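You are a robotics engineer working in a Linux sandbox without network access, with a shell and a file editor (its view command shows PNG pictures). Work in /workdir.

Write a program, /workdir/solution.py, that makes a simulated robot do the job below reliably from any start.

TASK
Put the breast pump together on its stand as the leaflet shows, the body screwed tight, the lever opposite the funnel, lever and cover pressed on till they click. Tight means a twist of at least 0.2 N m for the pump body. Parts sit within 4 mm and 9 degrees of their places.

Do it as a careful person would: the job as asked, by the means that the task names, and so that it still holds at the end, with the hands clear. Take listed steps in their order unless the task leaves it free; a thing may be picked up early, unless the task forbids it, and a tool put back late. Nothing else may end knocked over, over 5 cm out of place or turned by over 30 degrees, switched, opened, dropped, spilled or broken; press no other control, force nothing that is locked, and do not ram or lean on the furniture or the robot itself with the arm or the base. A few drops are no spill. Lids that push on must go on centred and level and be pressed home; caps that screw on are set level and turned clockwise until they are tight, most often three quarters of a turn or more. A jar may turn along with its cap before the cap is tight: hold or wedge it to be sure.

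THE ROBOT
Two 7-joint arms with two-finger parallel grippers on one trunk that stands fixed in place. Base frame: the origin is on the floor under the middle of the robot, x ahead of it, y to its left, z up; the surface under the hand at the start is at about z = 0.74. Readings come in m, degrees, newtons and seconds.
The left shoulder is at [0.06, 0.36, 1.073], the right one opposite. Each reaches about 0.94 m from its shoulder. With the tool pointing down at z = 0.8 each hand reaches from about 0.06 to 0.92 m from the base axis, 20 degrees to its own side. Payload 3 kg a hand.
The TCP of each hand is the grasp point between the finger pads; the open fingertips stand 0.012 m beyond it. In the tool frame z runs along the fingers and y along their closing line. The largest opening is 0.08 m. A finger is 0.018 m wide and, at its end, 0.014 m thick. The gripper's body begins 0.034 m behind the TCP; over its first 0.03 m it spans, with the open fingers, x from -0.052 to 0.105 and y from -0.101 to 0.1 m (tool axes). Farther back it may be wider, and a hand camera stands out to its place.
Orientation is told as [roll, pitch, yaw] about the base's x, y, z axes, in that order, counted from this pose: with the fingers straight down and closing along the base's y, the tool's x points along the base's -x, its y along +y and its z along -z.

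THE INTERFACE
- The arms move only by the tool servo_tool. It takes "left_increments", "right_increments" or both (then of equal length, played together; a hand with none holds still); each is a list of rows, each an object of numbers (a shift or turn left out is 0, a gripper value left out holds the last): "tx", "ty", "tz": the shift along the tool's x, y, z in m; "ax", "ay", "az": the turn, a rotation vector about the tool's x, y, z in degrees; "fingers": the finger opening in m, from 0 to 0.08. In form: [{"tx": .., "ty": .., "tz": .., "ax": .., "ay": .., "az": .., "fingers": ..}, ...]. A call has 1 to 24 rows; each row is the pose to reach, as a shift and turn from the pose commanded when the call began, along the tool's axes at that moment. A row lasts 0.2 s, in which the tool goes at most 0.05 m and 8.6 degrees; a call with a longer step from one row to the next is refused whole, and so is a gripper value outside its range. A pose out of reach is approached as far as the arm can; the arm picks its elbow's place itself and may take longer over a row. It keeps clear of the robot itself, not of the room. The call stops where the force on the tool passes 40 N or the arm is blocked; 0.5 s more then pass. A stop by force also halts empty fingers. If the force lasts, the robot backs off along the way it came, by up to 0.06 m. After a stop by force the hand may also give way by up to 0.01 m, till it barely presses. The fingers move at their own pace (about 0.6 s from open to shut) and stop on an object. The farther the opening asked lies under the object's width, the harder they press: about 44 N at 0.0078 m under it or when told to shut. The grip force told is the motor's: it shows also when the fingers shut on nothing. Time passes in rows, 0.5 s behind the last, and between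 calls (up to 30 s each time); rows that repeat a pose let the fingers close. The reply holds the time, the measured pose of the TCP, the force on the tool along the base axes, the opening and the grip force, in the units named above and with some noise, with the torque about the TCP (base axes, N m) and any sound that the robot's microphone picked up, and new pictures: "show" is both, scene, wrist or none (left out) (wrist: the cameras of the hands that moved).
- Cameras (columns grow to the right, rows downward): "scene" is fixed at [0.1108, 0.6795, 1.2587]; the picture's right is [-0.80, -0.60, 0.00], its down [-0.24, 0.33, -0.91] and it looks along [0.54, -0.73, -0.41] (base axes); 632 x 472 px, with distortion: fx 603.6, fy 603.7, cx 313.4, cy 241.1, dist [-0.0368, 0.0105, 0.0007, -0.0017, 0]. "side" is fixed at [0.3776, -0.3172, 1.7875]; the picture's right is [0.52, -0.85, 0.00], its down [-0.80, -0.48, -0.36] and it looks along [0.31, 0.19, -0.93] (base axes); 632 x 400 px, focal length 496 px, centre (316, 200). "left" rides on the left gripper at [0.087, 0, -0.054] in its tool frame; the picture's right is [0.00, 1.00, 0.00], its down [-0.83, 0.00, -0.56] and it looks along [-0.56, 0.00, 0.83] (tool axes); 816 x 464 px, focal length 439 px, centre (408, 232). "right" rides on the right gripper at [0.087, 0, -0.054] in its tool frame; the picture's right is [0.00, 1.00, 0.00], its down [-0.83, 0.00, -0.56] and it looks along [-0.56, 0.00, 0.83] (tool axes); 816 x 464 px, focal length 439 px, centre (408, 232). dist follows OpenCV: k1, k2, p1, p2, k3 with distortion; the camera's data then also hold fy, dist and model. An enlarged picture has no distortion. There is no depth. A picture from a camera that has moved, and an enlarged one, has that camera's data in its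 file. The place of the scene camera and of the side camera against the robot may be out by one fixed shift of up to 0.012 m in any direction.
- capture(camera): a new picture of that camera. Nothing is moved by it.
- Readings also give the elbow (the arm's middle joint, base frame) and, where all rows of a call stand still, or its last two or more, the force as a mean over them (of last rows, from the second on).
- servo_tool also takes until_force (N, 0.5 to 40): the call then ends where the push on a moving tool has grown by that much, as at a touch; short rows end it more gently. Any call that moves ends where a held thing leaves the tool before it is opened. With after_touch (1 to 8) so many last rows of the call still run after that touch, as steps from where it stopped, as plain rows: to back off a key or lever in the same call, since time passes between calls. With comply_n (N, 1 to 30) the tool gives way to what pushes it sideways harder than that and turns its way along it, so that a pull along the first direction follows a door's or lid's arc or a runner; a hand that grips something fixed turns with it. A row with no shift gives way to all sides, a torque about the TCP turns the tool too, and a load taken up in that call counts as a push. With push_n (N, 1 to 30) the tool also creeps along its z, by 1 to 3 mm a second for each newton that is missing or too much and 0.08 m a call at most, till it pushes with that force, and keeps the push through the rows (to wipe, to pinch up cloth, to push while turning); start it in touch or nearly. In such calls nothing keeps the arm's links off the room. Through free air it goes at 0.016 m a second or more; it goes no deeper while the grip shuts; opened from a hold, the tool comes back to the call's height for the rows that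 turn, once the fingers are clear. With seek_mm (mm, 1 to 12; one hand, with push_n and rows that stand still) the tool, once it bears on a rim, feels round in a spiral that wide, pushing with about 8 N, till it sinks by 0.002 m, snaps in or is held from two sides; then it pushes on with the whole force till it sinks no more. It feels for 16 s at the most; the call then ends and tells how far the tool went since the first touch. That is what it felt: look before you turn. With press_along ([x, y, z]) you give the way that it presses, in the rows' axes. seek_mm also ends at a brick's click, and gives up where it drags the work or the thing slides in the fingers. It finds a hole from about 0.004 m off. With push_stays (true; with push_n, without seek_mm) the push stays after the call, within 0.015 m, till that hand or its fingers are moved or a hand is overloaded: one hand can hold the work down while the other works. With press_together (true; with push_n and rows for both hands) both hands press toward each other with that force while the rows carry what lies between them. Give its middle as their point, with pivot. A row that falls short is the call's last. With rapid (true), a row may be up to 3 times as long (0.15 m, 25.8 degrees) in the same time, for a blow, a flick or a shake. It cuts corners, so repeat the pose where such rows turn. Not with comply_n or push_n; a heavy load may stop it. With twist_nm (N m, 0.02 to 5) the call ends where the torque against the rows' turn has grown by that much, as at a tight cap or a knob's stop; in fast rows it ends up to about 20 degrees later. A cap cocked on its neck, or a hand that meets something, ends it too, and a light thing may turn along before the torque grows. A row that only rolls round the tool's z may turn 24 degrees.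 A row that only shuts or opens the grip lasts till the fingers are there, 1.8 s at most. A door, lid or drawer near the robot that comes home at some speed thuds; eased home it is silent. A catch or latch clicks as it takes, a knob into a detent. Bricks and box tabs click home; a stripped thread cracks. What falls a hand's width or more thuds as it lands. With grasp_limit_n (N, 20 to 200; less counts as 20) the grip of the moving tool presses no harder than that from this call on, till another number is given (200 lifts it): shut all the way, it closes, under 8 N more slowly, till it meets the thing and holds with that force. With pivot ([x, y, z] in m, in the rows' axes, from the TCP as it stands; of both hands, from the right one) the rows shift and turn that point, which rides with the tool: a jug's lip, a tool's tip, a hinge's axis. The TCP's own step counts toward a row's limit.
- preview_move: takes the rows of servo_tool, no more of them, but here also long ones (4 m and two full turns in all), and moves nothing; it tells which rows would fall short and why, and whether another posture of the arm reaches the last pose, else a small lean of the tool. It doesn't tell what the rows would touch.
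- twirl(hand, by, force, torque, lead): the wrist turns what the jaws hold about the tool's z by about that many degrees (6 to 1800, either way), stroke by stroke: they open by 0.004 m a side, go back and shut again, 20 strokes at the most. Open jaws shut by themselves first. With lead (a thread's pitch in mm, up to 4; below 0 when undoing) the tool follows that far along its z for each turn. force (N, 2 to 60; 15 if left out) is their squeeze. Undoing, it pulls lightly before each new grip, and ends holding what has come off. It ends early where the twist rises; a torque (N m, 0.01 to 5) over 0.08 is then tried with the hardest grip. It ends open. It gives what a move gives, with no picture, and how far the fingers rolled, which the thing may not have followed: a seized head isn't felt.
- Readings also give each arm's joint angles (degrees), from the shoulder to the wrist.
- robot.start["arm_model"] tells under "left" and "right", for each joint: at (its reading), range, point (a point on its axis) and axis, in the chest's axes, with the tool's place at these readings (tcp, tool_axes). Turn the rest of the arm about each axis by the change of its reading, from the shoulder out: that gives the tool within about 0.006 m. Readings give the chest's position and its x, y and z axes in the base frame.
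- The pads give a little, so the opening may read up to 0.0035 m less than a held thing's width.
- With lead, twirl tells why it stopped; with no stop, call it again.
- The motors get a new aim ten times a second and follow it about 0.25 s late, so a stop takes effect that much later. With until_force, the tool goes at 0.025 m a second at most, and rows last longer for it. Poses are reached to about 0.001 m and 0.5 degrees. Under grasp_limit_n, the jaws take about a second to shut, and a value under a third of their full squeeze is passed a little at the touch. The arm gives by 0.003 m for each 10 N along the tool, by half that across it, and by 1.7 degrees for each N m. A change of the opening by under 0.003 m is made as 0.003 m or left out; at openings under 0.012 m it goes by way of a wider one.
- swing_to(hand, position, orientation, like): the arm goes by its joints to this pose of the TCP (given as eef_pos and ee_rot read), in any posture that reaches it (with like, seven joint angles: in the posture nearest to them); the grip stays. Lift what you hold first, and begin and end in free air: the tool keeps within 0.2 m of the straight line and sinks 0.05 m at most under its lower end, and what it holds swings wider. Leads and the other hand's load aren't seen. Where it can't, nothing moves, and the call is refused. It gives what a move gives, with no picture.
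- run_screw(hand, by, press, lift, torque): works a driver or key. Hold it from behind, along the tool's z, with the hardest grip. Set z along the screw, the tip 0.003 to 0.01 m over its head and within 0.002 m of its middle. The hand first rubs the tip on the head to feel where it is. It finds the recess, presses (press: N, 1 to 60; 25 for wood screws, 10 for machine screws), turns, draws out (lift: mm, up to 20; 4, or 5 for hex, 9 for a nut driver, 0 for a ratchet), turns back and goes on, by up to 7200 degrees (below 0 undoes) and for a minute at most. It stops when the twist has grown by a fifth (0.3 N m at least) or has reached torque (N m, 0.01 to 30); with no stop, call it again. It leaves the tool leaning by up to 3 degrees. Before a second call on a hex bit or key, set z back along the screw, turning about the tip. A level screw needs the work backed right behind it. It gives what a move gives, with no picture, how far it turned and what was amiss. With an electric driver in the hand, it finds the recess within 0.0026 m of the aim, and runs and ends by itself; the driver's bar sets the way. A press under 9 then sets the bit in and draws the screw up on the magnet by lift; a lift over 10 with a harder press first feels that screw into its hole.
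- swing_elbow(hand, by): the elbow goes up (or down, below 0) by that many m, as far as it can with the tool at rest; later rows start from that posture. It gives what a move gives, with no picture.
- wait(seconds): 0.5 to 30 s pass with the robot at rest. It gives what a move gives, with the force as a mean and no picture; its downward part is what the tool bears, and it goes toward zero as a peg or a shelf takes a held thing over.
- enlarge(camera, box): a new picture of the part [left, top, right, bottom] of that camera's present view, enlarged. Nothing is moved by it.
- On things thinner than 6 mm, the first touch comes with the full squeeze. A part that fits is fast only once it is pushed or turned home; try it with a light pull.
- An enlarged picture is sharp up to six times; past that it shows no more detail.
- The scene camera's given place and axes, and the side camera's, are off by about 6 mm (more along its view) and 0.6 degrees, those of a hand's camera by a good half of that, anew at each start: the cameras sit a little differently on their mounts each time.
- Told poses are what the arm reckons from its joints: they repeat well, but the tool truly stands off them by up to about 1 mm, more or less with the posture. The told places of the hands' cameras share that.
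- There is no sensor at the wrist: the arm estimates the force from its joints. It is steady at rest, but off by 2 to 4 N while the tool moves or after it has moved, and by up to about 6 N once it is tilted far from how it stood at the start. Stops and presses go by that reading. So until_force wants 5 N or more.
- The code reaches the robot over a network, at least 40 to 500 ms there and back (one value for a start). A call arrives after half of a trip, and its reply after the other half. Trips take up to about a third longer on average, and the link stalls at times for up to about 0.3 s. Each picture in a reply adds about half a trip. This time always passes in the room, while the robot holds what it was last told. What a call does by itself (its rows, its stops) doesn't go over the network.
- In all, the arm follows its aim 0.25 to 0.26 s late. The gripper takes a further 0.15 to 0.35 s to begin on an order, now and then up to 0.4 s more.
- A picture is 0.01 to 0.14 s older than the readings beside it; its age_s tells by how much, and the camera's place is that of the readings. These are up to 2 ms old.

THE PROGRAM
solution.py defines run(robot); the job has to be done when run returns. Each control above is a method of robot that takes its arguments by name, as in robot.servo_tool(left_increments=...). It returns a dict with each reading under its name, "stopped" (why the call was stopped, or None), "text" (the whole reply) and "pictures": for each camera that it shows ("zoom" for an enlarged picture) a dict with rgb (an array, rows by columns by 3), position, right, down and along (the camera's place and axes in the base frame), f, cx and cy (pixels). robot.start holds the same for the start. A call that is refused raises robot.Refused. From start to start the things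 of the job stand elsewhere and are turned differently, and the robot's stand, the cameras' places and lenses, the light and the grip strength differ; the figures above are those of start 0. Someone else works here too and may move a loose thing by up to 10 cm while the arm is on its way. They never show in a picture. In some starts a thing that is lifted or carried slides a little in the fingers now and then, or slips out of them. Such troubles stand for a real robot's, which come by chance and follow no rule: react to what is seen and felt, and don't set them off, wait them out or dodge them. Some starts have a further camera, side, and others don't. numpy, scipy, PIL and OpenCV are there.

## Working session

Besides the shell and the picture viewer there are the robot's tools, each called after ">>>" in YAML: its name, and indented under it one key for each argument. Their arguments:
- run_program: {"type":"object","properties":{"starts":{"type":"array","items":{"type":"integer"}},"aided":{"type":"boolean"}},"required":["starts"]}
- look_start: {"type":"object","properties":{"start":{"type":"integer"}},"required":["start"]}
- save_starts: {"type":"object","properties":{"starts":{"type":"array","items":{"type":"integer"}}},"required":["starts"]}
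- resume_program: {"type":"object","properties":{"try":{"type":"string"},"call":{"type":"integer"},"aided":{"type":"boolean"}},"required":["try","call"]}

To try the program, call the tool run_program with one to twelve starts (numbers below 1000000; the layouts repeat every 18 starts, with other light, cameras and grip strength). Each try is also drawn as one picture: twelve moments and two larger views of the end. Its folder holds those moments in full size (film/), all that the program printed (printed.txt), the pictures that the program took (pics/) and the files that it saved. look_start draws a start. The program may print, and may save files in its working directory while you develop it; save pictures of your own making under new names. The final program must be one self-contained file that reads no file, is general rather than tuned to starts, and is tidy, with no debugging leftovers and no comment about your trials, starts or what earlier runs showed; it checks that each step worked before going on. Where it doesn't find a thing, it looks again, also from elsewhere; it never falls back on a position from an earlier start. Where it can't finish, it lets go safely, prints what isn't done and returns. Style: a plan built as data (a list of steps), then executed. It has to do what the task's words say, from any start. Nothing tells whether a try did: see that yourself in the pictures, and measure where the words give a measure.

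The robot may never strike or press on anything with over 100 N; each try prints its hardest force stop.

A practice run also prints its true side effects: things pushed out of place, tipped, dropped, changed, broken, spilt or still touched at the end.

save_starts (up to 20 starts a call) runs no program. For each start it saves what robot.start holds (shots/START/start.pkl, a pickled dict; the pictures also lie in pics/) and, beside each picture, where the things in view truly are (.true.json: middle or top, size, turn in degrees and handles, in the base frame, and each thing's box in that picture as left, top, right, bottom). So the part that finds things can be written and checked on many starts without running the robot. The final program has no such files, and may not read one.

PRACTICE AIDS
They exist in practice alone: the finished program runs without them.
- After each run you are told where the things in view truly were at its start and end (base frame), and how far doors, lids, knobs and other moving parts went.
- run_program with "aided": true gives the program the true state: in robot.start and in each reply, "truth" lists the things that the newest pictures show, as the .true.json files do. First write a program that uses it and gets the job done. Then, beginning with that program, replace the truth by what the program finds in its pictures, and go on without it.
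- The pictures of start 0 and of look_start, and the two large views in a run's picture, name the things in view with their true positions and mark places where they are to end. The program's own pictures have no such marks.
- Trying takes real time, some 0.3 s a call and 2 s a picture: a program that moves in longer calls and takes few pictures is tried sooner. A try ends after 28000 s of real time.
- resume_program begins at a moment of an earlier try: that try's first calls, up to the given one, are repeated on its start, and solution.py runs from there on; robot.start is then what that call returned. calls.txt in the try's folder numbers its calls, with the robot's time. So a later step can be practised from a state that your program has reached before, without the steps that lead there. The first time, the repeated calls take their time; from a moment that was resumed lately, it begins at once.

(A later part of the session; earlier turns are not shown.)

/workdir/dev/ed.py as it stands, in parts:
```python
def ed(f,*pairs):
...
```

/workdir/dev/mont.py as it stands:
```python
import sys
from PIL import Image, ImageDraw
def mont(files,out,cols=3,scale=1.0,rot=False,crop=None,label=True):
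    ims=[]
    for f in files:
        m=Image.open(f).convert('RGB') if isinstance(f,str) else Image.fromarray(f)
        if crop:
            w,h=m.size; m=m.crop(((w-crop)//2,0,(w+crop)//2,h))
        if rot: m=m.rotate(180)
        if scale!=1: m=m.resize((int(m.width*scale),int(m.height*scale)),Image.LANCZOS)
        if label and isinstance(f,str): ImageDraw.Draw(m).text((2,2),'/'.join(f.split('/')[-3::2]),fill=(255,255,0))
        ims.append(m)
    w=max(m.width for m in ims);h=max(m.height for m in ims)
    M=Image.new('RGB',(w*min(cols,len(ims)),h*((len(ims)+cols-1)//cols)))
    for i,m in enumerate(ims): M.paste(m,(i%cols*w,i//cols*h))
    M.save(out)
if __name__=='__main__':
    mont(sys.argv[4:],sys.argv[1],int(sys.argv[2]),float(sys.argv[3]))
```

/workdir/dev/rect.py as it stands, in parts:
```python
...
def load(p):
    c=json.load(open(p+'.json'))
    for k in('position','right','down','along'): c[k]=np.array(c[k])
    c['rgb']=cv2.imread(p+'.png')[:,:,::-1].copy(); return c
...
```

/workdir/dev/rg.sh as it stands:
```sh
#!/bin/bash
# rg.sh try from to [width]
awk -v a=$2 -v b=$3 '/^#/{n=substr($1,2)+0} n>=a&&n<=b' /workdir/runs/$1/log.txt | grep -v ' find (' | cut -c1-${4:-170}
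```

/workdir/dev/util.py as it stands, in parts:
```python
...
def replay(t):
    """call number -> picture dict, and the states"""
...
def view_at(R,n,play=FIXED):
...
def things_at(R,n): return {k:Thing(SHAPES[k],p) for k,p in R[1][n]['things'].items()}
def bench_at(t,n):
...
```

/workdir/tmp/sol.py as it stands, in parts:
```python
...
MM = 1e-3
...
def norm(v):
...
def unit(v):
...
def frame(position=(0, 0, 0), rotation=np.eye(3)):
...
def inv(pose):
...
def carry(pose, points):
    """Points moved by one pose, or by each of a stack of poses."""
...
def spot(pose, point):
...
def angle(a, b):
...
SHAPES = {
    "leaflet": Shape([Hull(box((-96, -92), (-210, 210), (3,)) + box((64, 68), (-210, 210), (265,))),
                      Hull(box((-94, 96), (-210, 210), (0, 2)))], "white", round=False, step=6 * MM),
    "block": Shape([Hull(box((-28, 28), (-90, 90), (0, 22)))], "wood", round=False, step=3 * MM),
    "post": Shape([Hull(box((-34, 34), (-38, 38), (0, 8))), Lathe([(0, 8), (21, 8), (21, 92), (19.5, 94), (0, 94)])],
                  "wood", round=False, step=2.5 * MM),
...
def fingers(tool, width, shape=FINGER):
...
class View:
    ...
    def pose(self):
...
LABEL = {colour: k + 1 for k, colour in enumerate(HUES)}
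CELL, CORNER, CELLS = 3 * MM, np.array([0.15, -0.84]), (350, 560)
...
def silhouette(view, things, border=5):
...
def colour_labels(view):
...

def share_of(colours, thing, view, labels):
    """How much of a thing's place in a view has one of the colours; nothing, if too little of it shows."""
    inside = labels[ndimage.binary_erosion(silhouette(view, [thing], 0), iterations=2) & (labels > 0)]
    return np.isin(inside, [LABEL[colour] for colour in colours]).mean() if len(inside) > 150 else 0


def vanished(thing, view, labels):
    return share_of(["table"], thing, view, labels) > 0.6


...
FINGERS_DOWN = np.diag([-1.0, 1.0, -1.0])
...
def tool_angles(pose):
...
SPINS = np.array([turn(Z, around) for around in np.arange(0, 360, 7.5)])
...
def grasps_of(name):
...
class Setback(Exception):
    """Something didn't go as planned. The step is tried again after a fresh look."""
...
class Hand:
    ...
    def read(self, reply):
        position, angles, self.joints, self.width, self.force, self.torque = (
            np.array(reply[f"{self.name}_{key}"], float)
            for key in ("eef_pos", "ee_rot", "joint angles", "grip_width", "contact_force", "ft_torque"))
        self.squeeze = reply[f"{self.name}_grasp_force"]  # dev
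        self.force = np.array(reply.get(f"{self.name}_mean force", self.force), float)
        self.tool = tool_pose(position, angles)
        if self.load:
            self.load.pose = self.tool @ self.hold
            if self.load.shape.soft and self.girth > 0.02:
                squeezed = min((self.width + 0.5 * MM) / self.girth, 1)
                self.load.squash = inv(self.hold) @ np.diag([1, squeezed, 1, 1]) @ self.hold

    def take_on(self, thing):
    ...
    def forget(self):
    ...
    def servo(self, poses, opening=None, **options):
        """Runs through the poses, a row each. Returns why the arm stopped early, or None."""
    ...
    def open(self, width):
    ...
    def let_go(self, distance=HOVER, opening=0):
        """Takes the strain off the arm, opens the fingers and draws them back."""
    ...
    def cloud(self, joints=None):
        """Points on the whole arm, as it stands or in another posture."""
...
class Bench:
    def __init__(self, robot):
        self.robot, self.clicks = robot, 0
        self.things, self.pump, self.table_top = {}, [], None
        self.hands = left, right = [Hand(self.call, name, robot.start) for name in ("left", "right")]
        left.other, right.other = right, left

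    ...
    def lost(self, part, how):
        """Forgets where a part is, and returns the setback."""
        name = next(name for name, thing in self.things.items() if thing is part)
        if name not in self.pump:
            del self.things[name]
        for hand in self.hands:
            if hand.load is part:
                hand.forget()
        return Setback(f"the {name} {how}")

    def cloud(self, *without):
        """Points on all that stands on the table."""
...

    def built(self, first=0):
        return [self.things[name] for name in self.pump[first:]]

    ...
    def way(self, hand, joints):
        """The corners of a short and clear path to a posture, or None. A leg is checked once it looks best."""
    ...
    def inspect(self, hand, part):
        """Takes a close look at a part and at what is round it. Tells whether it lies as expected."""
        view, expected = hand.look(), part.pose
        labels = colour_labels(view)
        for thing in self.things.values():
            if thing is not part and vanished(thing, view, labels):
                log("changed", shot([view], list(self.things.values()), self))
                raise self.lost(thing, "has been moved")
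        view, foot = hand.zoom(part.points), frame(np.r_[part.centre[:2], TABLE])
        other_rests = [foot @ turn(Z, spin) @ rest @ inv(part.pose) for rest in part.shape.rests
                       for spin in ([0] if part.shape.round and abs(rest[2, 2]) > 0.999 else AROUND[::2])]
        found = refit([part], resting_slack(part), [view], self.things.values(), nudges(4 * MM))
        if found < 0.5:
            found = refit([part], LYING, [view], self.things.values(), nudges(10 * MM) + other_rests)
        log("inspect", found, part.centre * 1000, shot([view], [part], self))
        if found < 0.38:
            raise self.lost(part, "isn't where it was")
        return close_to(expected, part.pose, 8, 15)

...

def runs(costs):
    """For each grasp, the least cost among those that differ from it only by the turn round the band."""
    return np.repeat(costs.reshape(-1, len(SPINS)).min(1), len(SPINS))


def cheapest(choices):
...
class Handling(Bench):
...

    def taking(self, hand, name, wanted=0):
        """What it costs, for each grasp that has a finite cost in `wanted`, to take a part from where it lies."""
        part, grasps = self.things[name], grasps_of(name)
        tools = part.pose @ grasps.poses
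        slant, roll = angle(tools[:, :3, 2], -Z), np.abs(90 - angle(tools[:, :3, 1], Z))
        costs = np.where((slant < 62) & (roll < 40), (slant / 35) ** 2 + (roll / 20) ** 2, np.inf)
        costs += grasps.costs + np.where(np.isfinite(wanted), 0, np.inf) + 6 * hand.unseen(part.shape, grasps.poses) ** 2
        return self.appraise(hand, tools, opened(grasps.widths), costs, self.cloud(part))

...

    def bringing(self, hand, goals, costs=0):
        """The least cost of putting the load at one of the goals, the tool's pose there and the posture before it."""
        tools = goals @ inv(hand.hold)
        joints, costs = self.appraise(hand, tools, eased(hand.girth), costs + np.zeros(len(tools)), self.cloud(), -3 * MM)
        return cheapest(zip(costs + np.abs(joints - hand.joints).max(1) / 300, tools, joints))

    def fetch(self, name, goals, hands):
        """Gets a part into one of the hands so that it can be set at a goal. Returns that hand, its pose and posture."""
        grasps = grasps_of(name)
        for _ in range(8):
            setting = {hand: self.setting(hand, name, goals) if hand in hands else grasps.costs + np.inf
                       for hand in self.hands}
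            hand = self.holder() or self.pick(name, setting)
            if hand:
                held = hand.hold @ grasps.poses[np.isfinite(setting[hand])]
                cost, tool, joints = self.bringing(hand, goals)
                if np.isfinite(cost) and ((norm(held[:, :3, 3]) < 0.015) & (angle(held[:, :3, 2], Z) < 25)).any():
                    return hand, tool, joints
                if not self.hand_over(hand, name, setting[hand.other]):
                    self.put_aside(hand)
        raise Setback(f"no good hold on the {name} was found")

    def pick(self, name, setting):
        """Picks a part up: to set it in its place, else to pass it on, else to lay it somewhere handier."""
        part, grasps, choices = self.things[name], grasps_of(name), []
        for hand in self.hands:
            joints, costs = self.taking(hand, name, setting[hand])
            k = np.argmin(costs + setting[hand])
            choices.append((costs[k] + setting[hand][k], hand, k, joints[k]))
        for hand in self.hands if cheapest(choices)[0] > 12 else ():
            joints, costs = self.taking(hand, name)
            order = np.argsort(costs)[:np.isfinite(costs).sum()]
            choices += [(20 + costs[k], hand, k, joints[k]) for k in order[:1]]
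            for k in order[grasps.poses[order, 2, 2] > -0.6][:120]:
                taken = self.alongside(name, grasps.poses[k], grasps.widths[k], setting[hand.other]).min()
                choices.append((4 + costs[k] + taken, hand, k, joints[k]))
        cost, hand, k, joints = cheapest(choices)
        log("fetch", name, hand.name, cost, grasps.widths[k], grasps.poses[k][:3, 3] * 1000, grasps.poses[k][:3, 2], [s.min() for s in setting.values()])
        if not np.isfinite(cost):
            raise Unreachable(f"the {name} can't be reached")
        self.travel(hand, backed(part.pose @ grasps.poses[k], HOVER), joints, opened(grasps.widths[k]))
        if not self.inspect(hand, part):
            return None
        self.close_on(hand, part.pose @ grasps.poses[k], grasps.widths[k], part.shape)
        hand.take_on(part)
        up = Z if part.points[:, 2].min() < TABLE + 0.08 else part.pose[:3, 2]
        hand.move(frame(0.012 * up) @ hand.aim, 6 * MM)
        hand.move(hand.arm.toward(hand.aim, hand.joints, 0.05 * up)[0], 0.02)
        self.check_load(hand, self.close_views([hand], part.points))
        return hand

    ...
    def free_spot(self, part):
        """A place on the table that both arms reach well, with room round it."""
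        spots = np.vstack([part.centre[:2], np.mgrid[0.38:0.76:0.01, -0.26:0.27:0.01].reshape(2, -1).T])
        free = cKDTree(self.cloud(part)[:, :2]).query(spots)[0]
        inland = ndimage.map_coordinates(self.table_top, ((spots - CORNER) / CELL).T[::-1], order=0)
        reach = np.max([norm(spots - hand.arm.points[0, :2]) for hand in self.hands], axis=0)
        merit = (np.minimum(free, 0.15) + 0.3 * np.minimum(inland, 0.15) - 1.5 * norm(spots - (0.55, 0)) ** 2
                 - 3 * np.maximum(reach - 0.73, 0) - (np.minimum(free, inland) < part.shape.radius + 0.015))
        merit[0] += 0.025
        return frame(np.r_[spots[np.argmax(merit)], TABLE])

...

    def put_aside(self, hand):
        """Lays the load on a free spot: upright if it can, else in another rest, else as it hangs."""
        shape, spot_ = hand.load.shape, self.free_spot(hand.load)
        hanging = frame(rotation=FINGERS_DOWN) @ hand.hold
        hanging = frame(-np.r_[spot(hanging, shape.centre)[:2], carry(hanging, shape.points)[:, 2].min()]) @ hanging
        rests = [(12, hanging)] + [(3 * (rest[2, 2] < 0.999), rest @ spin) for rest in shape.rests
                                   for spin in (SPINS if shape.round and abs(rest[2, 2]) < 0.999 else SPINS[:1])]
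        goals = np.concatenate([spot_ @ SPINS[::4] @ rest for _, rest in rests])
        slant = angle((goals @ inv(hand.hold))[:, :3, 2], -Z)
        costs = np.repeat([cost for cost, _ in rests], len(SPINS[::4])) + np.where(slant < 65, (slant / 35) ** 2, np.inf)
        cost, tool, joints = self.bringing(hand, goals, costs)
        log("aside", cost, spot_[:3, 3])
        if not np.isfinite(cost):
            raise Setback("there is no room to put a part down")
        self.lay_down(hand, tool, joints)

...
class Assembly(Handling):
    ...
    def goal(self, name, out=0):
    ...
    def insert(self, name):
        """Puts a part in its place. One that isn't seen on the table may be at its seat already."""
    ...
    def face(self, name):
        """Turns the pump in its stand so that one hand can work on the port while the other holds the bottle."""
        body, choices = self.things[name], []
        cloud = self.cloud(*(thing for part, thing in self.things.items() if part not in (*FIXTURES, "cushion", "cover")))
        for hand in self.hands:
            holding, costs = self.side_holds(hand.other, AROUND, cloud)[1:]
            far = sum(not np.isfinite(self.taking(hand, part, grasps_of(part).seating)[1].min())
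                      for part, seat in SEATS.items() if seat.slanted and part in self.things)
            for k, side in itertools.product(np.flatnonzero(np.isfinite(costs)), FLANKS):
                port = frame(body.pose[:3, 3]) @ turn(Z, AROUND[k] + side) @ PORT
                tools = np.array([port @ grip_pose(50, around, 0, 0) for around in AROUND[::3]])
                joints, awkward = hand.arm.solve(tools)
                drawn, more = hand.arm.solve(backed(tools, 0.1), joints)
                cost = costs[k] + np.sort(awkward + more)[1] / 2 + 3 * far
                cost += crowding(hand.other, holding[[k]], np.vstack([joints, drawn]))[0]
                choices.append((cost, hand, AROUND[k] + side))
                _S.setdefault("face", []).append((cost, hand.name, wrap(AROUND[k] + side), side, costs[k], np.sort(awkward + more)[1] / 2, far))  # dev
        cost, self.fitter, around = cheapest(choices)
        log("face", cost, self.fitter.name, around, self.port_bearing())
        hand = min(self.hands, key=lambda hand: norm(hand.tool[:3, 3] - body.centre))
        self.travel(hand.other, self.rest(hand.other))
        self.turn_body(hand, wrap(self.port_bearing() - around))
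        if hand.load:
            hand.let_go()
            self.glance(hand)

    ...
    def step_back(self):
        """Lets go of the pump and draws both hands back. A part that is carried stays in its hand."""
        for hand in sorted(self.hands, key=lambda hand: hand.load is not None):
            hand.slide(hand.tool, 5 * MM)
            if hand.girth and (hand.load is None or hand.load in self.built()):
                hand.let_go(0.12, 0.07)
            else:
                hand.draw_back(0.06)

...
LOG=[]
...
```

```bash
cd /workdir && cat > dev/t37.py <<'E'
import sys,glob,pickle,numpy as np
for name in ('diaphragm','cushion'):
  print(name)
  for d in sorted(glob.glob('runs/048*')+glob.glob('runs/041*')+glob.glob('runs/031*')):
    try: st,S=pickle.load(open(d+'/states.pkl','rb'))
    except Exception: continue
    out=[];last=None
    for n in sorted(S):
        for h in S[n]['hands']:
            if h['load']==[name]:
                w=round(float(h['width'])*1000,1)
                if last is None or abs(w-last[1])>.6 or n-last[0]>1: out.append(f'#{n}:{w}@z{h["tool"][2,3]*1000:.0f}')
                last=(n,w)
    print(d[5:],' '.join(out)[:200])
E
python3 dev/t37.py
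```

```text
diaphragm
031_start40 #296:25.6@z769 #312:40.8@z927 #313:41.6@z927
031_start46 #297:27.4@z770 #313:41.2@z928
031_start47 #287:23.7@z770 #303:40.8@z927 #304:41.7@z927
031_start49 #283:25.1@z769 #299:41.0@z927 #300:41.6@z926
031_start50 #351:25.1@z769 #367:40.6@z927 #368:41.2@z927
031_start51 #289:25.4@z770 #305:41.3@z928
031_start52 #292:27.7@z769 #293:26.2@z780 #308:40.3@z927
031_start53 #297:25.7@z770 #298:24.5@z780 #314:40.0@z928
031_start54 #286:26.0@z770 #287:25.2@z781 #302:39.8@z927 #303:40.6@z927
031_start55 #290:25.8@z770 #306:40.3@z928 #307:41.0@z928
031_start56 #258:25.4@z769 #274:41.0@z928 #275:41.7@z927
031_start66 #283:27.8@z769 #284:26.9@z781 #299:41.0@z927
041_start46 #368:26.8@z770 #384:41.0@z928
041_start50 #286:25.4@z769 #302:41.2@z927
041_start51 #408:29.1@z770 #409:25.4@z781 #424:41.1@z928
041_start53 #320:25.7@z770 #321:24.5@z781 #337:40.0@z928
041_start57 #297:27.6@z770 #298:26.5@z781 #314:41.1@z927
041_start59 #287:26.6@z770 #302:40.3@z927 #303:41.1@z927
041_start60 #282:25.8@z770 #298:41.2@z928
041_start61 #291:26.2@z770 #306:41.5@z928
041_start62 #265:24.7@z769 #281:37.9@z927 #282:41.5@z927
041_start63 #291:26.3@z769 #292:25.6@z780 #307:41.0@z927
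041_start64 #388:26.2@z770 #404:40.6@z927
041_start65 #337:27.7@z770 #338:25.4@z781 #353:41.3@z927
048_start76 #350:27.6@z770 #351:26.4@z781 #366:41.3@z927
048_start85 #343:27.2@z770 #344:26.1@z781 #359:41.1@z927
048_start86 #432:26.0@z769 #433:25.2@z781 #448:41.2@z927
048_start87 #388:27.3@z769 #389:26.4@z781 #404:40.9@z927
048_start88 #397:25.2@z769 #413:40.5@z927
048_start89 #361:24.6@z770 #376:40.6@z928
048_start90 #343:28.7@z770 #344:27.6@z782 #359:40.6@z927
048_start91 #337:27.1@z770 #353:40.7@z926
048_start95 #391:27.2@z770 #392:26.0@z781 #406:41.2@z927
048_start96 #394:26.1@z770 #412:41.3@z927
048_start97 #353:27.5@z769 #354:26.2@z781 #368:41.5@z926
048_start99 #345:25.8@z770 #361:41.1@z927
cushion
031_start40 #454:21.8@z790 #472:47.3@z940
031_start46 
031_start47 #440:21.3@z792 #458:28.2@z936 #459:47.4@z936
031_start49 #518:21.3@z790
031_start50 
031_start51 #439:21.0@z790 #456:33.1@z946
031_start52 #492:46.7@z770
031_start53 
031_start54 #433:21.3@z791 #449:46.5@z936 #450:47.6@z936
031_start55 #441:21.7@z790
031_start56 #408:21.1@z791 #426:41.7@z935 #427:47.6@z935
031_start66 #493:21.5@z790 #509:46.9@z937 #510:47.5@z937
041_start46 #522:21.0@z791 #538:46.0@z935 #539:47.4@z935
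041_start50 #539:21.4@z790
041_start51 #669:21.1@z790 #686:45.3@z934 #687:46.2@z934
041_start53 #485:21.0@z790 #502:44.5@z937 #503:46.0@z937
041_start57 #460:21.1@z791 #477:43.9@z936 #478:46.3@z935
041_start59 #441:21.1@z791 #459:46.6@z933 #460:47.7@z933
041_start60 #435:21.2@z791 #452:45.3@z935 #453:46.0@z936
041_start61 #503:21.4@z791 #520:46.2@z939 #521:47.6@z938
041_start62 #432:21.1@z791 #450:42.2@z936 #451:47.3@z935
041_start63 #459:20.9@z791 #477:45.4@z934 #478:46.1@z934
041_start64 #539:21.0@z792 #555:36.7@z939 #556:46.2@z939
041_start65 #494:21.5@z791
048_start76 #513:21.4@z791 #532:22.1@z939 #533:47.3@z939
048_start85 #504:21.1@z791 #526:13.0@z937
048_start86 #610:21.0@z790
048_start87 
048_start88 #561:21.0@z790 #565:0.0@z969 #616:46.8@z768
048_start89 #522:21.1@z791 #541:45.2@z935 #542:46.4@z935
048_start90 #498:21.3@z791 #516:28.3@z935 #517:47.3@z934
048_start91 #497:21.4@z790
048_start95 #624:47.8@z772 #645:46.5@z771 #662:46.5@z772 #680:46.5@z772 #697:46.7@z771 #715:46.7@z772 #732:47.6@z772 #750:46.5@z772 #809:46.5@z772 #827:46.5@z772 #844:46.5@z772 #861:46.5@z772 #879:46.5@z772 #897:
048_start96 #551:21.3@z791 #568:47.1@z935
048_start97 #565:21.3@z791 #582:45.2@z934 #583:47.5@z934
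048_start99 #511:21.1@z791 #529:46.8@z935 #530:47.5@z935
```

```bash
cd /workdir && for r in $(ls runs | cut -d_ -f1 | sort -u); do f=$(ls -d runs/${r}_* | head -1)/solution.py; echo "$r: $(grep -A4 'def grip(' $f 2>/dev/null | grep -v 'def \|^$\|"""' | tr -s ' ' | tr '\n' ';' | cut -c1-200)"; done | uniq -f1; dev/rg.sh 031_start51 436 462 200; dev/rg.sh 031_start52 430 445 200; dev/rg.sh 048_start88 555 570 200; dev/rg.sh 041_start61 500 526 200
```

```text
002: 
010:  return self.servo([self.aim], 0, grasp_limit_n=force); self.load = None;
015:  self.servo([self.aim], opening, grasp_limit_n=force); self.forget();
025:  self.girth = girth; self.servo([self.aim], 0, grasp_limit_n=30 if shape.soft else 200);
037:  self.girth = girth; self.servo([self.aim], 0.8 * girth * shape.soft, grasp_limit_n=30 if shape.soft else 200);
038:  self.girth = girth; self.servo([self.aim], 0.8 * girth * shape.soft, grasp_limit_n=30 if shape.soft else 200);--; for w in (48, 44, 40, 36, 32, 28, 24, 20, 16, 28, 56):; h.servo([h.aim] * 3, w * MM, 
039:  self.girth = girth; self.servo([self.aim], 0, grasp_limit_n=30 if shape.soft else 200);
#436 746s inspect 0.865 [710 205.1 762.2] v436.jpg
#439 754s grip 21 48.8 [0 -0.18 -0.68] 25.2
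#442 757s in hand 0.706 [-1.36 1.03 1.03] [0.2 0.26 0] v442.jpg
#445 764s brace right -258 12 3.78 [31.6]
#450 775s grip 51.4 53 [-0.11 -0.3 -0.16] 24.9
#452 777s in hand 0.688 [1 -0.4 -1.5] [-1.5 -1.9 0] v452.jpg
#452 777s measure (0.683) pump [-2 0.8 0.2] [0.31 0.34 -0.57] 0.704 hold [-1.2 0.4 1.7] v452.jpg
#452 777s line up [-2.3 -1.9 -7.9] [2 1.6 -0]
#454 779s in hand 0.684 [0.21 0.64 -0.28] [0.28 0.06 0.01] v454.jpg
#454 779s measure (0.688) pump [0.29 -0.16 -0.21] [0.08 -0.1 -0.03] 0.684 hold [0.41 0.54 0.22] v454.jpg
#454 779s line up [-0.26 -0.47 -0.6] [-0.23 -0.05 -0]
#456 785s TEXT servo_tool stopped in row 12 (left hand): the force on the tool changed by as much as was asked; the commanded pose now lies on the row's line, as far along as the tool got
#456 785s push 6.87 0 give 0 [0.2 2.2 11.2] 33.1
#456 785s pushed 0 [13 5.8 0.9]
#457 787s SETBACK the cushion has slipped out of the fingers
#431 594s watch right 0.408 [0.54 -0.02 1.07] [-0.1 -20.8 135]
#435 597s review funnel 0.628 (0.715) [-0.21 0.46 0.28] 1 v435.jpg
#435 597s STEP insert cushion 0
#435 597s fetch cushion left 1.31 0.0488 [0 0 49.5] [-0 -0 -1] (0.984 inf)
#439 602s inspect 0.884 [562.1 190.9 762.6] v439.jpg
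#442 608s grip 0 48.8 [0.09 0.03 -0.12] 12.9
#443 610s SETBACK the left hand didn't get hold of a part
#558 944s inspect 0.847 [561.2 190.2 762.5] v558.jpg
#561 951s grip 21 48.8 [-0.19 0.23 -0.35] 27.8
#564 954s in hand 0.729 [-1.38 0.38 0.98] [-0.11 -0.17 0.01] v564.jpg
#565 957s TEXT servo_tool heard: thud / stopped in row 4 (left hand): the held thing left the tool; the commanded pose is now the measured one
#566 959s SETBACK the cushion has slipped out of the fingers
#500 712s inspect 0.882 [762.1 284.4 762.8] v500.jpg
#503 718s grip 21.4 48.8 [-0.44 0.19 -0.78] 30.9
#506 720s in hand 0.673 [-0.98 1.14 0.65] [0.29 0.62 -0.02] v506.jpg
#509 725s brace right -268 0 2.6 [29.5]
#514 734s grip 52 53 [0 0.48 0.06] 30.9
#516 735s in hand 0.669 [-0.1 0.4 1.5] [-0.86 -0.31 -0.01] v516.jpg
#516 735s measure (0.676) pump [0.28 0.1 1.11] [-0.16 0.21 -0.1] 0.837 hold [0.4 0.3 -1.6] v516.jpg
#516 735s line up [0.1 -0 -13] [1.22 0.57 0]
#518 736s in hand 0.635 [0.44 -0.44 -0.42] [-0.4 0.29 -0.01] v518.jpg
#518 736s measure (0.684) pump [0.13 -0.34 0.93] [0.05 0.08 0.01] 0.928 hold [-0.6 -0.09 0.4] v518.jpg
#518 736s line up [-0.02 -0.16 0.38] [0.17 -0.11 0]
#520 742s TEXT servo_tool stopped in row 18 (left hand): the force on the tool changed by as much as was asked; the commanded pose now lies on the row's line, as far along as the tool got
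#520 742s push 1.62 0 give 0 [-0.3 -0.2 2.2] 46.2
#521 744s push 2.54 -0.12 give 1.57 [-0.2 -1.4 3.6] 47.6
#522 745s push 3.16 0.35 give 2.24 [-0.7 -1.9 3.9] 47.6
#523 746s push 5.03 0.739 give 2.78 [-2.5 -2 4.7] 47.6
#523 746s pushed 0 [8 0.9 0.2]
#525 747s in hand 0.718 [-2.5 1.3 -1.4] [4 3.9 -0] v525.jpg
#525 747s measure (0.679) pump [1.8 0.6 -0.3] [0.26 -0.96 -1.01] 0.511 hold [2.6 -0.5 1.5] v525.jpg
#525 747s seen [7.8 0.9 6.6]
#526 751s SETBACK the cushion caught on its way in
```

```bash
cd /workdir && ls -d runs/03[2-9]* runs/040*; for d in runs/037* runs/038*; do echo == $d; grep -v " find (" $d/log.txt | cut -c1-170 | head -40; done; sed -n '/^def EXPERIMENT/,$p' $(ls -d runs/038* | head -1)/solution.py | cut -c1-200
```

```text
runs/032_start46
runs/033_start46
runs/034_start46
runs/035_start50
runs/036_start50
runs/037_start51
runs/038_start51
runs/039_start51
runs/040_start51
== runs/037_start51
#435 746s fetch cushion left 1.7 0.0488 [-0 0 49.5] [0 -0 -1] (1.58 inf)
#439 749s inspect 0.864 [709.9 205.2 762.1] v439.jpg
#442 756s grip 38.7 48.8 [0.31 -0.09 0.03] 0.6
#443 758s SETBACK the left hand didn't get hold of a part
#485 821s survey leaflet(946 23 873 0) block(609 225 751 0) post(690 -319 787 0) stand(649 -40 763 0) bottle(649 -40 799 0) valve(648 -39 846 0) body(631 -41 873 0) diaph
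#485 821s fetch cushion left 1.72 0.0488 [-0 0 49.5] [0 -0 -1] (1.59 inf)
#489 851s inspect 0.869 [709.8 205.2 762.4] v489.jpg
#492 858s grip 38.9 48.8 [0.07 -0.01 0.08] 0.9
#493 860s SETBACK the left hand didn't get hold of a part
#535 924s survey leaflet(946 23 873 0) block(609 225 751 0) post(690 -319 787 0) stand(649 -40 763 0) bottle(648 -40 800 0) valve(647 -39 846 0) body(631 -41 873 0) diaph
#535 924s fetch cushion left 1.76 0.0488 [-0 0 49.5] [0 -0 -1] (1.59 inf)
#539 953s inspect 0.863 [709.8 205.4 762.2] v539.jpg
#542 961s grip 38.2 48.8 [-0.12 0.1 -0.1] 0.8
#543 962s SETBACK the left hand didn't get hold of a part
#585 1027s survey leaflet(946 23 873 0) block(609 225 751 0) post(690 -319 787 0) stand(649 -40 763 0) bottle(648 -40 799 0) valve(647 -39 846 0) body(630 -41 873 0) diap
#585 1027s fetch cushion left 1.78 0.0488 [0 0 49.5] [-0 -0 -1] (1.58 inf)
#589 1055s inspect 0.874 [709.5 205 762.4] v589.jpg
#592 1063s grip 39.4 48.8 [0.23 -0.2 0.15] 1.7
#593 1064s SETBACK the cushion has slipped out of the fingers
#593 1064s END real 899 cpu 81
== runs/038_start51
#435 746s fetch cushion left 1.7 0.0488 [-0 0 49.5] [0 -0 -1] (1.58 inf)
#439 749s inspect 0.861 [709.9 205.2 762.1] v439.jpg
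#442 757s curve 48 47.5 0
#443 759s curve 44 43.7 0.4
#444 760s curve 40 38.7 0.8
#445 762s curve 36 35.4 2.4
#446 764s curve 32 31.2 0.8
#447 766s curve 28 27.4 2.8
#448 768s curve 24 23.8 1.8
#449 770s curve 20 21.8 11.9
#450 772s curve 16 21.3 23.7
#451 775s curve 28 26.6 2.2
#452 776s curve 56 56 0
#453 778s grip 38.2 48.8 [-0.47 0.27 -0.17] 0.6
#456 781s in hand 0.243 [-23.8 25 16.8] [37 35.6 -0.3] v456.jpg
#456 781s SETBACK the part in the hand can't be made out
#465 796s brace right -264 6 3.49 [29.1]
#470 806s grip 49.1 53 [-0.4 -0.21 -0.69] 25.2
#472 807s in hand 0.259 [22 -21.1 15.1] [-33.8 -34.1 0.1] v472.jpg
#472 807s SETBACK the part in the hand can't be made out
#472 807s END real 56.7 cpu 2.82
def EXPERIMENT(robot):
    job = Assembly(robot); h = job.fitter
    Hand.is_empty = lambda self: self.width < 0.25 * self.girth
    _grip = h.grip
    def grip(girth, shape):
        for w in (48, 44, 40, 36, 32, 28, 24, 20, 16, 28, 56):
            h.servo([h.aim] * 3, w * MM, grasp_limit_n=30); log('curve', w, h.width * 1000, h.squeeze)
        _grip(girth, shape); h.grip = _grip
    h.grip = grip
    def go():
        for k in range(2):
            try:
                job.get_ready(k); job.insert('cushion'); return
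            except Setback as e: log('SETBACK', e)
    _push = job.push
    def push(hand, *a):
        log('squeeze', hand.squeeze, hand.width * 1000); _push(hand, *a); log('squeeze', hand.squeeze)
    job.push = push
    go()
```

```bash
cd /workdir && for d in runs/048* runs/041* runs/031*; do s=${d##*start}; echo "$((s%18)) $(basename $d) $(grep -m1 ' spot ' $d/log.txt | cut -d' ' -f3-9) $(grep -m1 ' face [0-9]' $d/log.txt | cut -d' ' -f3-6)"; done | sort -n; cat dev/dry.py; grep -h "left the tool" runs/0{28,29,30,31,41,48}*/log.txt | cut -c1-110
```

```text
0 031_start54 spot [0.43 -0.04 0.74] [0.57 -0.15 0.76] face 2.33 left 55
0 048_start90 spot [0.44 -0.04 0.74] [0.57 -0.15 0.76] face 3.64 left 200
1 031_start55 spot [0.41 -0.07 0.74] [0.66 0.16 0.76] face 3.48 left 40
1 048_start91 spot [0.41 -0.07 0.74] [0.66 0.16 0.76] face 3.63 left 200
2 031_start56 spot [0.49 0.1 0.74] [0.49 0.1 0.76] face 2.84 left 40
3 041_start57 spot [0.56 -0.13 0.74] [0.71 0.13 0.76] face 3.94 left 185
4 031_start40 spot [0.61 0.11 0.74] [0.7 0.1 0.76] face 6.68 left 200
4 048_start76 spot [0.61 0.12 0.74] [0.7 0.1 0.76] face 5.69 left 200
5 041_start59 spot [0.39 -0.02 0.74] [0.65 0.12 0.76] face 3.87 left 200
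5 048_start95 spot [0.39 -0.02 0.74] [0.65 0.12 0.76] face 3.87 left 200
6 041_start60 spot [0.5 -0.12 0.74] [0.73 0.18 0.76] face 4.48 left 185
6 048_start96 spot [0.5 -0.12 0.74] [0.73 0.18 0.76] face 4.48 left 185
7 041_start61 spot [0.5 -0.13 0.74] [0.59 0.15 0.76] face 3.71 left 185
7 048_start97 spot [0.5 -0.13 0.74] [0.59 0.15 0.76] face 3.74 left 185
8 041_start62 spot [0.48 0.05 0.74] [0.48 0.05 0.76] face 3.71 left 55
9 041_start63 spot [0.45 -0.02 0.74] [0.73 -0.07 0.76] face 3.79 left 200
9 048_start99 spot [0.45 -0.02 0.74] [0.73 -0.07 0.76] face 3.78 left 200
10 031_start46 spot [0.59 0.07 0.74] [0.6 0.09 0.76] face 3.57 left 40
10 041_start46 spot [0.59 0.07 0.74] [0.6 0.09 0.76] face 3.8 left 40
10 041_start64 spot [0.59 0.07 0.74] [0.6 0.09 0.76] face 2.93 left 25
11 031_start47 spot [0.52 0.11 0.74] [0.74 0.1 0.76] face 2.94 left 40
11 041_start65 spot [0.52 0.11 0.74] [0.74 0.1 0.76] face 3.25 left 40
12 031_start66 spot [0.38 -0.13 0.74] [0.68 0.14 0.76] face 3.6 left 25
13 031_start49 spot [0.38 0 0.74] [0.67 0.06 0.76] face 3.08 left 25
13 048_start85 spot [0.38 0 0.74] [0.67 0.06 0.76] face 4.03 left 200
14 031_start50 spot [0.58 -0.15 0.74] [0.75 -0.08 0.76] face 6.77 left 440
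14 041_start50 spot [0.58 -0.15 0.74] [0.75 -0.08 0.76] face 5.31 left 440
14 048_start86 spot [0.58 -0.15 0.74] [0.75 -0.08 0.76] face 5.3 left 440
15 031_start51 spot [0.65 -0.04 0.74] [0.69 -0.05 0.76] face 6.8 left 185
15 041_start51 spot [0.65 -0.04 0.74] [0.69 -0.05 0.76] face 5.49 left 200
15 048_start87 spot [0.65 -0.04 0.74] [0.69 -0.05 0.76] face 5.45 left 200
16 031_start52 spot [0.4 0.03 0.74] [0.76 -0.07 0.76] face 2.27 left 55
16 048_start88 spot [0.4 0.03 0.74] [0.76 -0.07 0.76] face 3.68 left 215
17 031_start53 spot [0.44 -0.13 0.74] [0.63 0.12 0.76] face 3.55 left 40
17 041_start53 spot [0.44 -0.13 0.74] [0.63 0.12 0.76] face 4.19 left 185
17 048_start89 spot [0.44 -0.13 0.74] [0.63 0.12 0.76] face 3.97 left 185
from util import *
import traceback
def fmt(x):
    if isinstance(x,(float,np.floating)): return '%.3g'%x
    if isinstance(x,(list,tuple)): return '('+' '.join(map(fmt,x))+')'
    if isinstance(x,np.ndarray): return '['+' '.join('%g'%round(v,1 if abs(x).max()>1.5 else 2) for v in x.ravel())+']'
    return str(x)
sol._S={'last':{'left_grasp_force':0,'right_grasp_force':0}}; sol.tru=lambda *a,**k:None; sol.shot=lambda *a:''
class Dry(Assembly):
    def __init__(s,n):
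        st=pickle.load(open(f'shots/{n}/start.pkl','rb')); super().__init__(types.SimpleNamespace(start=st,Refused=KeyError))
        s.things=world(n)
        P=pickle.load(open('tmp/layouts.pkl','rb'))[n]
        for k,p in P.items(): s.things[k].pose=p
        top=np.zeros(CELLS[::-1]); top[50:520,50:290]=1; s.table_top=ndimage.distance_transform_edt(top)*CELL
    def call(s,control,**a):
        for h in s.hands:
            if control=='swing_to' and a['hand']==h.name: h.joints=np.array(a['like']); h.tool=tool_pose(a['position'],a['orientation'])
            for r in a.get(h.name+'_increments',[]):
                h.tool=h.aim@twist(np.array([r['tx'],r['ty'],r['tz'],r['ax']*DEG,r['ay']*DEG,r['az']*DEG]))
                h.joints=h.arm.solve(h.tool[None],h.joints)[0][0]
                if 'fingers' in r: h.width=r['fingers'] or h.girth
            if h.load: h.load.pose=h.tool@h.hold
        s.clicks=1
        return dict(stopped='torque' if 'twist_nm' in a else None)
    def inspect(s,*a): return True
    def close_views(s,*a): return []
    def check_load(s,*a): return 1
    def measure(s,*a): pass
    def glance(s,*a): pass
    def review(s,name,*a):
        p,h=s.things[name],s.home(name); p.pose=frame(h[:3,3],(turn_onto(p.pose[:3,2],h[:3,2])@p.pose)[:3,:3])
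    def push(s,*a,**k): pass
    def tighten(s,h,o): s.stroke(h,40); return True
    def survey(s): pass
def play(j,n):
    sol.LOG.clear(); t0=time.time(); p='stand'
    try:
        for a,p in [('set_out','stand')]+[('insert',p) for p in ('bottle','valve','body')]+[('screw','body'),('face','body')]+[('insert',p) for p in ('diaphragm','stem','lever','funnel','cushion','cover')]:
            for h in j.hands: h.busy=False
            getattr(j,a)(p)
        res='ok'
    except Setback as e: res='FAIL %s %s %s'%(p,e,[f.name for f in traceback.extract_tb(e.__traceback__)][1:])
    out=[]
    for l in sol.LOG:
        if l[0]=='fetch': out.append('%s:%s%.0f'%(l[1][:3],l[2][0],l[3]))
        elif l[0] in('screw','face'): out.append('%s:%s%.0f@%d'%(l[0],l[2][0],l[1],l[3]))
        elif l[0]=='aside': out.append('ASIDE%.0f'%l[1])
        elif l[0]=='spot': out.append(fmt(l[1][:2]))
        elif l[0]=='meeting': out.append('m')
        elif l[0]=='watch' and not np.isfinite(l[2]): out.append('NOWATCH')
    print(n,res,*out,'%.0fs'%(time.time()-t0),flush=True)
if __name__=='__main__':
  for n in eval(sys.argv[1]): play(Dry(n),n)
#47 88s TEXT servo_tool heard: thud / stopped in row 10 (left hand): the held thing left the tool; the command
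#388 673s TEXT swing_to stopped (right hand): the held thing left the tool; the commanded pose is now the meas
#442 769s TEXT swing_to stopped (left hand): the held thing left the tool; the commanded pose is now the measu
#379 602s TEXT swing_to stopped (left hand): the held thing left the tool; the commanded pose is now the measu
#66 92s TEXT swing_to stopped (right hand): the held thing left the tool; the commanded pose is now the measur
#394 694s TEXT swing_to heard: thud / stopped (left hand): the held thing left the tool; the commanded pose is
#139 187s TEXT servo_tool stopped in row 3 (left hand): the held thing left the tool; the commanded pose is no
#285 411s TEXT servo_tool heard: thud / stopped in row 4 (left hand): the held thing left the tool; the comman
#120 206s TEXT swing_to stopped (right hand): the held thing left the tool; the commanded pose is now the meas
#464 791s TEXT swing_to stopped (right hand): the held thing left the tool; the commanded pose is now the meas
#522 887s TEXT servo_tool stopped in row 3 (left hand): the held thing left the tool; the commanded pose is no
#497 726s TEXT servo_tool stopped in row 1 (left hand): the held thing left the tool; the commanded pose is no
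#50 101s TEXT servo_tool stopped in row 1 (right hand): the held thing left the tool; the commanded pose is no
#640 913s TEXT servo_tool stopped in row 1 (left hand): the held thing left the tool; the commanded pose is no
#661 952s TEXT servo_tool stopped in row 2 (right hand): the held thing left the tool; the commanded pose is n
#294 410s TEXT servo_tool heard: thud / stopped in row 4 (right hand): the held thing left the tool; the comma
#439 603s TEXT servo_tool heard: thud / stopped in row 2 (right hand): the held thing left the tool; the comma
#104 154s TEXT swing_to stopped (left hand): the held thing left the tool; the commanded pose is now the measu
#369 550s TEXT servo_tool stopped in row 3 (right hand): the held thing left the tool; the commanded pose is n
#354 534s TEXT swing_to heard: thud / stopped (right hand): the held thing left the tool; the commanded pose i
#73 141s TEXT servo_tool stopped in row 12 (left hand): the held thing left the tool; the commanded pose is no
#175 330s TEXT servo_tool stopped in row 3 (left hand): the held thing left the tool; the commanded pose is no
#474 865s TEXT servo_tool stopped in row 3 (right hand): the held thing left the tool; the commanded pose is n
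#529 982s TEXT servo_tool heard: thud / stopped in row 11 (right hand): the held thing left the tool; the comm
#527 824s TEXT servo_tool stopped in row 3 (left hand): the held thing left the tool; the commanded pose is no
#362 511s TEXT servo_tool heard: thud / stopped in row 15 (right hand): the held thing left the tool; the comm
#574 813s TEXT swing_to stopped (left hand): the held thing left the tool; the commanded pose is now the measu
#139 223s TEXT servo_tool stopped in row 4 (right hand): the held thing left the tool; the commanded pose is n
#49 96s TEXT servo_tool stopped in row 3 (left hand): the held thing left the tool; the commanded pose is now 
#526 830s TEXT servo_tool stopped in row 16 (left hand): the held thing left the tool; the commanded pose is n
#565 957s TEXT servo_tool heard: thud / stopped in row 4 (left hand): the held thing left the tool; the comman
#421 639s TEXT servo_tool stopped in row 3 (right hand): the held thing left the tool; the commanded pose is n
```

```bash
cd /workdir && cat dev/ed.py; sed -n 1,75p src/a_geometry.py
```

```text
def ed(f,*pairs):
    import glob
    f=glob.glob('/workdir/src/'+f+'_*.py')[0] if len(f)==1 else f
    s=open(f).read()
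    for a,b in zip(pairs[::2],pairs[1::2]):
        if isinstance(a,tuple):
            i=s.index(a[0]); j=s.index(a[1],i) if a[1] else len(s); s=s[:i]+b+s[j:]
        else:
            assert s.count(a)==1,(s.count(a),a); s=s.replace(a,b)
    open(f,'w').write(s)
"""Puts the breast pump together on its stand.

The parts are known by their shapes. Both hand cameras survey the table, and the outlines of the
shapes are fitted to the pictures. Grasps, hand-overs and arm postures are chosen by testing
candidates for reach and clearance. PLAN, at the end of the file, lists the leaflet's steps.
Lengths are in metres, except in the tables of shapes, where they are in millimetres.
"""
import itertools
from contextlib import suppress
from dataclasses import dataclass, field
from functools import cache, cached_property

import cv2
import numpy as np
from scipy import ndimage
from scipy.sparse.csgraph import dijkstra
from scipy.spatial import ConvexHull, cKDTree
from scipy.spatial.transform import Rotation

MM = 1e-3
DEG = np.pi / 180
TABLE = 0.74
X, Y, Z = np.eye(3)


# ------------------------------------------------------------------ frames

def norm(v):
    return np.linalg.norm(v, axis=-1)


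def unit(v):
    return v / np.maximum(norm(v), 1e-12)[..., None]


def frame(position=(0, 0, 0), rotation=np.eye(3)):
    pose = np.eye(4)
    pose[:3, :3], pose[:3, 3] = rotation, position
    return pose


def turn(axis, degrees, about=(0, 0, 0)):
    rotation = Rotation.from_rotvec(np.asarray(axis, float) * degrees * DEG).as_matrix()
    return frame(about - rotation @ about, rotation)


def twist(six, about=(0, 0, 0)):
    """A shift and a rotation vector (radians) about a point, as a frame."""
    return frame(six[:3]) @ turn(six[3:], 1 / DEG, about)


def inv(pose):
    return np.linalg.inv(pose)


def carry(pose, points):
    """Points moved by one pose, or by each of a stack of poses."""
    return points @ np.swapaxes(pose[..., :3, :3], -1, -2) + pose[..., None, :3, 3]


def spot(pose, point):
    return pose[..., :3, :3] @ point + pose[..., :3, 3]


def angle(a, b):
    return np.degrees(np.arccos(np.clip((unit(a) * unit(b)).sum(-1), -1, 1)))


def turn_onto(a, b, about=(0, 0, 0)):
    """The least turn that takes direction a to direction b."""
    axis = np.cross(a, b)
    if norm(axis) < 1e-9:
        axis = np.cross(a, X if abs(a[0]) < 0.9 else Y)
    return turn(unit(axis), angle(a, b), about)
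```

```bash
cd /workdir && cp -r src tmp/src_048 && python3 - <<'E'
import sys;sys.path.insert(0,'dev')
from ed import ed
ed('d',('def share_of','def vanished'),'''def share_of(colours, thing, view, labels):
    """How much of a thing's place in a view has one of the colours; nothing, if too little of it shows."""
    pixel = np.median(norm(thing.points - view.pose[:3, 3])) / view.f
    inside = labels[(ndimage.distance_transform_edt(silhouette(view, [thing], 0)) * pixel > 2 * MM) & (labels > 0)]
    return np.isin(inside, [LABEL[colour] for colour in colours]).mean() if len(inside) * pixel ** 2 > 0.011 ** 2 else 0


''')
ed('f','''                squeezed = min((self.width + 0.5 * MM) / self.girth, 1)
                self.load.squash = inv(self.hold) @ np.diag([1, squeezed, 1, 1]) @ self.hold
''','''                squeezed, across = min((self.width + 0.5 * MM) / self.girth, 1), unit(self.hold[1] * (1, 1, 0, 0))
                self.load.squash = np.eye(4) - (1 - squeezed) * np.outer(across, across)
''',
'''        self.girth = girth
        self.servo([self.aim], 0, grasp_limit_n=30 if shape.soft else 200)
''','''        """Shuts the fingers. A stop by force halts them, so they are then told again."""
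        self.girth = girth
        if all(self.servo([self.aim], 0, grasp_limit_n=30 if shape.soft else 200) for _ in range(2)):
            raise Setback(f"the {self.name} hand's fingers are blocked")
''')
ed('g','''        self.things, self.pump, self.table_top = {}, [], None
''','''        self.things, self.pump, self.table_top, self.alarms = {}, [], None, []
''',
'''            if hand.load is part:
                hand.forget()
''','''            if hand.load is part:
                hand.forget()
                hand.girth = min(hand.girth, hand.width)
''',
'''            if thing is not part and vanished(thing, view, labels):
''','''            cleared = any(norm(thing.centre - place) < 5 * MM for place in self.alarms)
            if thing is not part and not cleared and vanished(thing, view, labels):
                self.alarms.append(thing.centre)
''',
'''    def built(self, first=0):''','''    def inland(self, points):
        """How far points are from the table's edge."""
        cells = (np.atleast_2d(points)[:, :2] - CORNER) / CELL
        return ndimage.map_coordinates(self.table_top, cells.T[::-1], order=0)

    def built(self, first=0):''')
ed('h','''    def taking(self, hand, name, wanted=0):
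        """What it costs, for each grasp that has a finite cost in `wanted`, to take a part from where it lies."""
        part, grasps = self.things[name], grasps_of(name)
        tools = part.pose @ grasps.poses
''','''    def taking(self, hand, name, wanted=0, pose=None):
        """What it costs, for each grasp with a finite cost in `wanted`, to take a part from its own pose or another."""
        part, grasps = self.things[name], grasps_of(name)
        tools = (part.pose if pose is None else pose) @ grasps.poses
''',
'''                    self.put_aside(hand)
''','''                    self.put_aside(hand, partial(self.unhandiness, name, setting))
''',
'''    def bringing(self''','''    def unhandiness(self, name, setting, pose):
        """What it costs to take a part from a pose straight to its place, up to the cost of a roundabout way."""
        return min(ROUNDABOUT, *((self.taking(hand, name, costs, pose)[1] + costs).min() for hand, costs in setting.items()))

    def bringing(self''',
'''def runs(costs):''','''ROUNDABOUT = 12


def runs(costs):''',
'cheapest(choices)[0] > 12','cheapest(choices)[0] > ROUNDABOUT',
'''        free = cKDTree(self.cloud(part)[:, :2]).query(spots)[0]
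        inland = ndimage.map_coordinates(self.table_top, ((spots - CORNER) / CELL).T[::-1], order=0)
''','''        free, inland = cKDTree(self.cloud(part)[:, :2]).query(spots)[0], self.inland(spots)
''',
('    def put_aside','        cost, tool, joints = self.bringing(hand, goals, costs)'),'''    def put_aside(self, hand, unhandiness=lambda pose: 0):
        """Lays the load on a free spot: upright if it can, else in another rest, else as it hangs."""
        shape, spot_, goals, costs = hand.load.shape, self.free_spot(hand.load), [], []
        hanging = frame(rotation=FINGERS_DOWN) @ hand.hold
        hanging = frame(-np.r_[spot(hanging, shape.centre)[:2], carry(hanging, shape.points)[:, 2].min()]) @ hanging
        for rest, spin in itertools.product(shape.rests + [hanging], SPINS[::4]):
            rolls = SPINS if shape.round and rest is not hanging and abs(rest[2, 2]) < 0.999 else SPINS[:1]
            cost = 12 + ROUNDABOUT if rest is hanging else 3 * (rest[2, 2] < 0.999) + unhandiness(spot_ @ spin @ rest)
            goals, costs = goals + list(spot_ @ spin @ rest @ rolls), costs + [cost] * len(rolls)
        slant = angle((goals @ inv(hand.hold))[:, :3, 2], -Z)
        costs = costs + np.where(slant < 65, (slant / 35) ** 2, np.inf)
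''')
ed('a','import cache, cached_property','import cache, cached_property, partial')
ed('i','''                cost = costs[k] + np.sort(awkward + more)[1] / 2 + 3 * far
''','''                overhang = max(0.1 - self.inland(spot(port, 0.1 * Z))[0], 0)
                cost = costs[k] + np.sort(awkward + more)[1] / 2 + 3 * far + 25 * overhang
''',
'hand.let_go(0.12, 0.07)','hand.let_go(0.12, min(hand.width + 0.018, 0.08))')
E
cat > dev/t38.py <<'E'
from util import *
from dry import fmt
R=replay('048_start87'); v=view_at(R,419); T=things_at(R,418); L=colour_labels(v)
t0=time.time()
print({n:round(float(share_of(['table'],t,v,L)),2) for n,t in T.items()},time.time()-t0)
R=replay('048_start95'); v=view_at(R,342); T=things_at(R,341); L=colour_labels(v)
print({n:round(float(share_of(['table'],t,v,L)),2) for n,t in T.items()})
j=bench_at('048_start95',627); h=j.hands[0]; name='cushion'
goals=j.goal(name,7)@SPINS
setting={x:j.setting(x,name,goals) if x is h else grasps_of(name).costs+np.inf for x in j.hands}
def lay(hand,tool,joints):
    p=tool@hand.hold; print('laid',p[:3,3],p[:3,2],tool_angles(tool),j.unhandiness(name,setting,p))
j.lay_down=lay
t0=time.time(); j.put_aside(h,partial(j.unhandiness,name,setting)); print(time.time()-t0,sol.LOG[-1])
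j.put_aside(h); print(sol.LOG[-1])
for r in SHAPES[name].rests: print(angle(r[:3,2],Z),[round(float(j.unhandiness(name,setting,frame((.61,0,.74))@s@r)),1) for s in SPINS[::4]])
E
python3 dev/t38.py
```

```text
{'leaflet': 0.0, 'block': 0.0, 'stand': 0.0, 'post': 0.0, 'cover': 0.0, 'cushion': 0.0, 'lever': 0.0, 'body': 0.0, 'stem': 0.0, 'valve': 0.0, 'diaphragm': 0.0, 'bottle': 0.0, 'funnel': 0.0} 0.1928246021270752
{'leaflet': 0.0, 'block': 0.0, 'stand': 0.0, 'post': 0.0, 'bottle': 0.0, 'cover': 0.0, 'cushion': 1.0, 'diaphragm': 0.0, 'stem': 0.0, 'body': 0.0, 'lever': 0.01, 'valve': 0.0, 'funnel': 0.0}
laid [ 0.6  -0.02  0.75] [0.45 0.77 0.45] [-0.04  3.5  60.04] 4.4013202440131405
3.0428903102874756 ('aside', np.float64(8.588403005443503), array([0.61, 0.  , 0.74]))
laid [0.61 0.02 0.75] [-0.   -0.89  0.45] [ -6.73   3.28 -93.77] 12
('aside', np.float64(3.2295761757212516), array([0.61, 0.  , 0.74]))
0.0 [1.6, 1.6, 1.6, 1.6, 1.6, 1.6, 1.6, 1.6, 1.6, 1.6, 1.6, 1.6]
63.0 [12.0, 5.6, 4.4, 4.8, 6.3, 12.0, 12.0, 12.0, 12.0, 12.0, 12.0, 12.0]
180.0 [12.0, 12.0, 12.0, 12.0, 12.0, 12.0, 12.0, 12.0, 12.0, 12.0, 12.0, 12.0]
```

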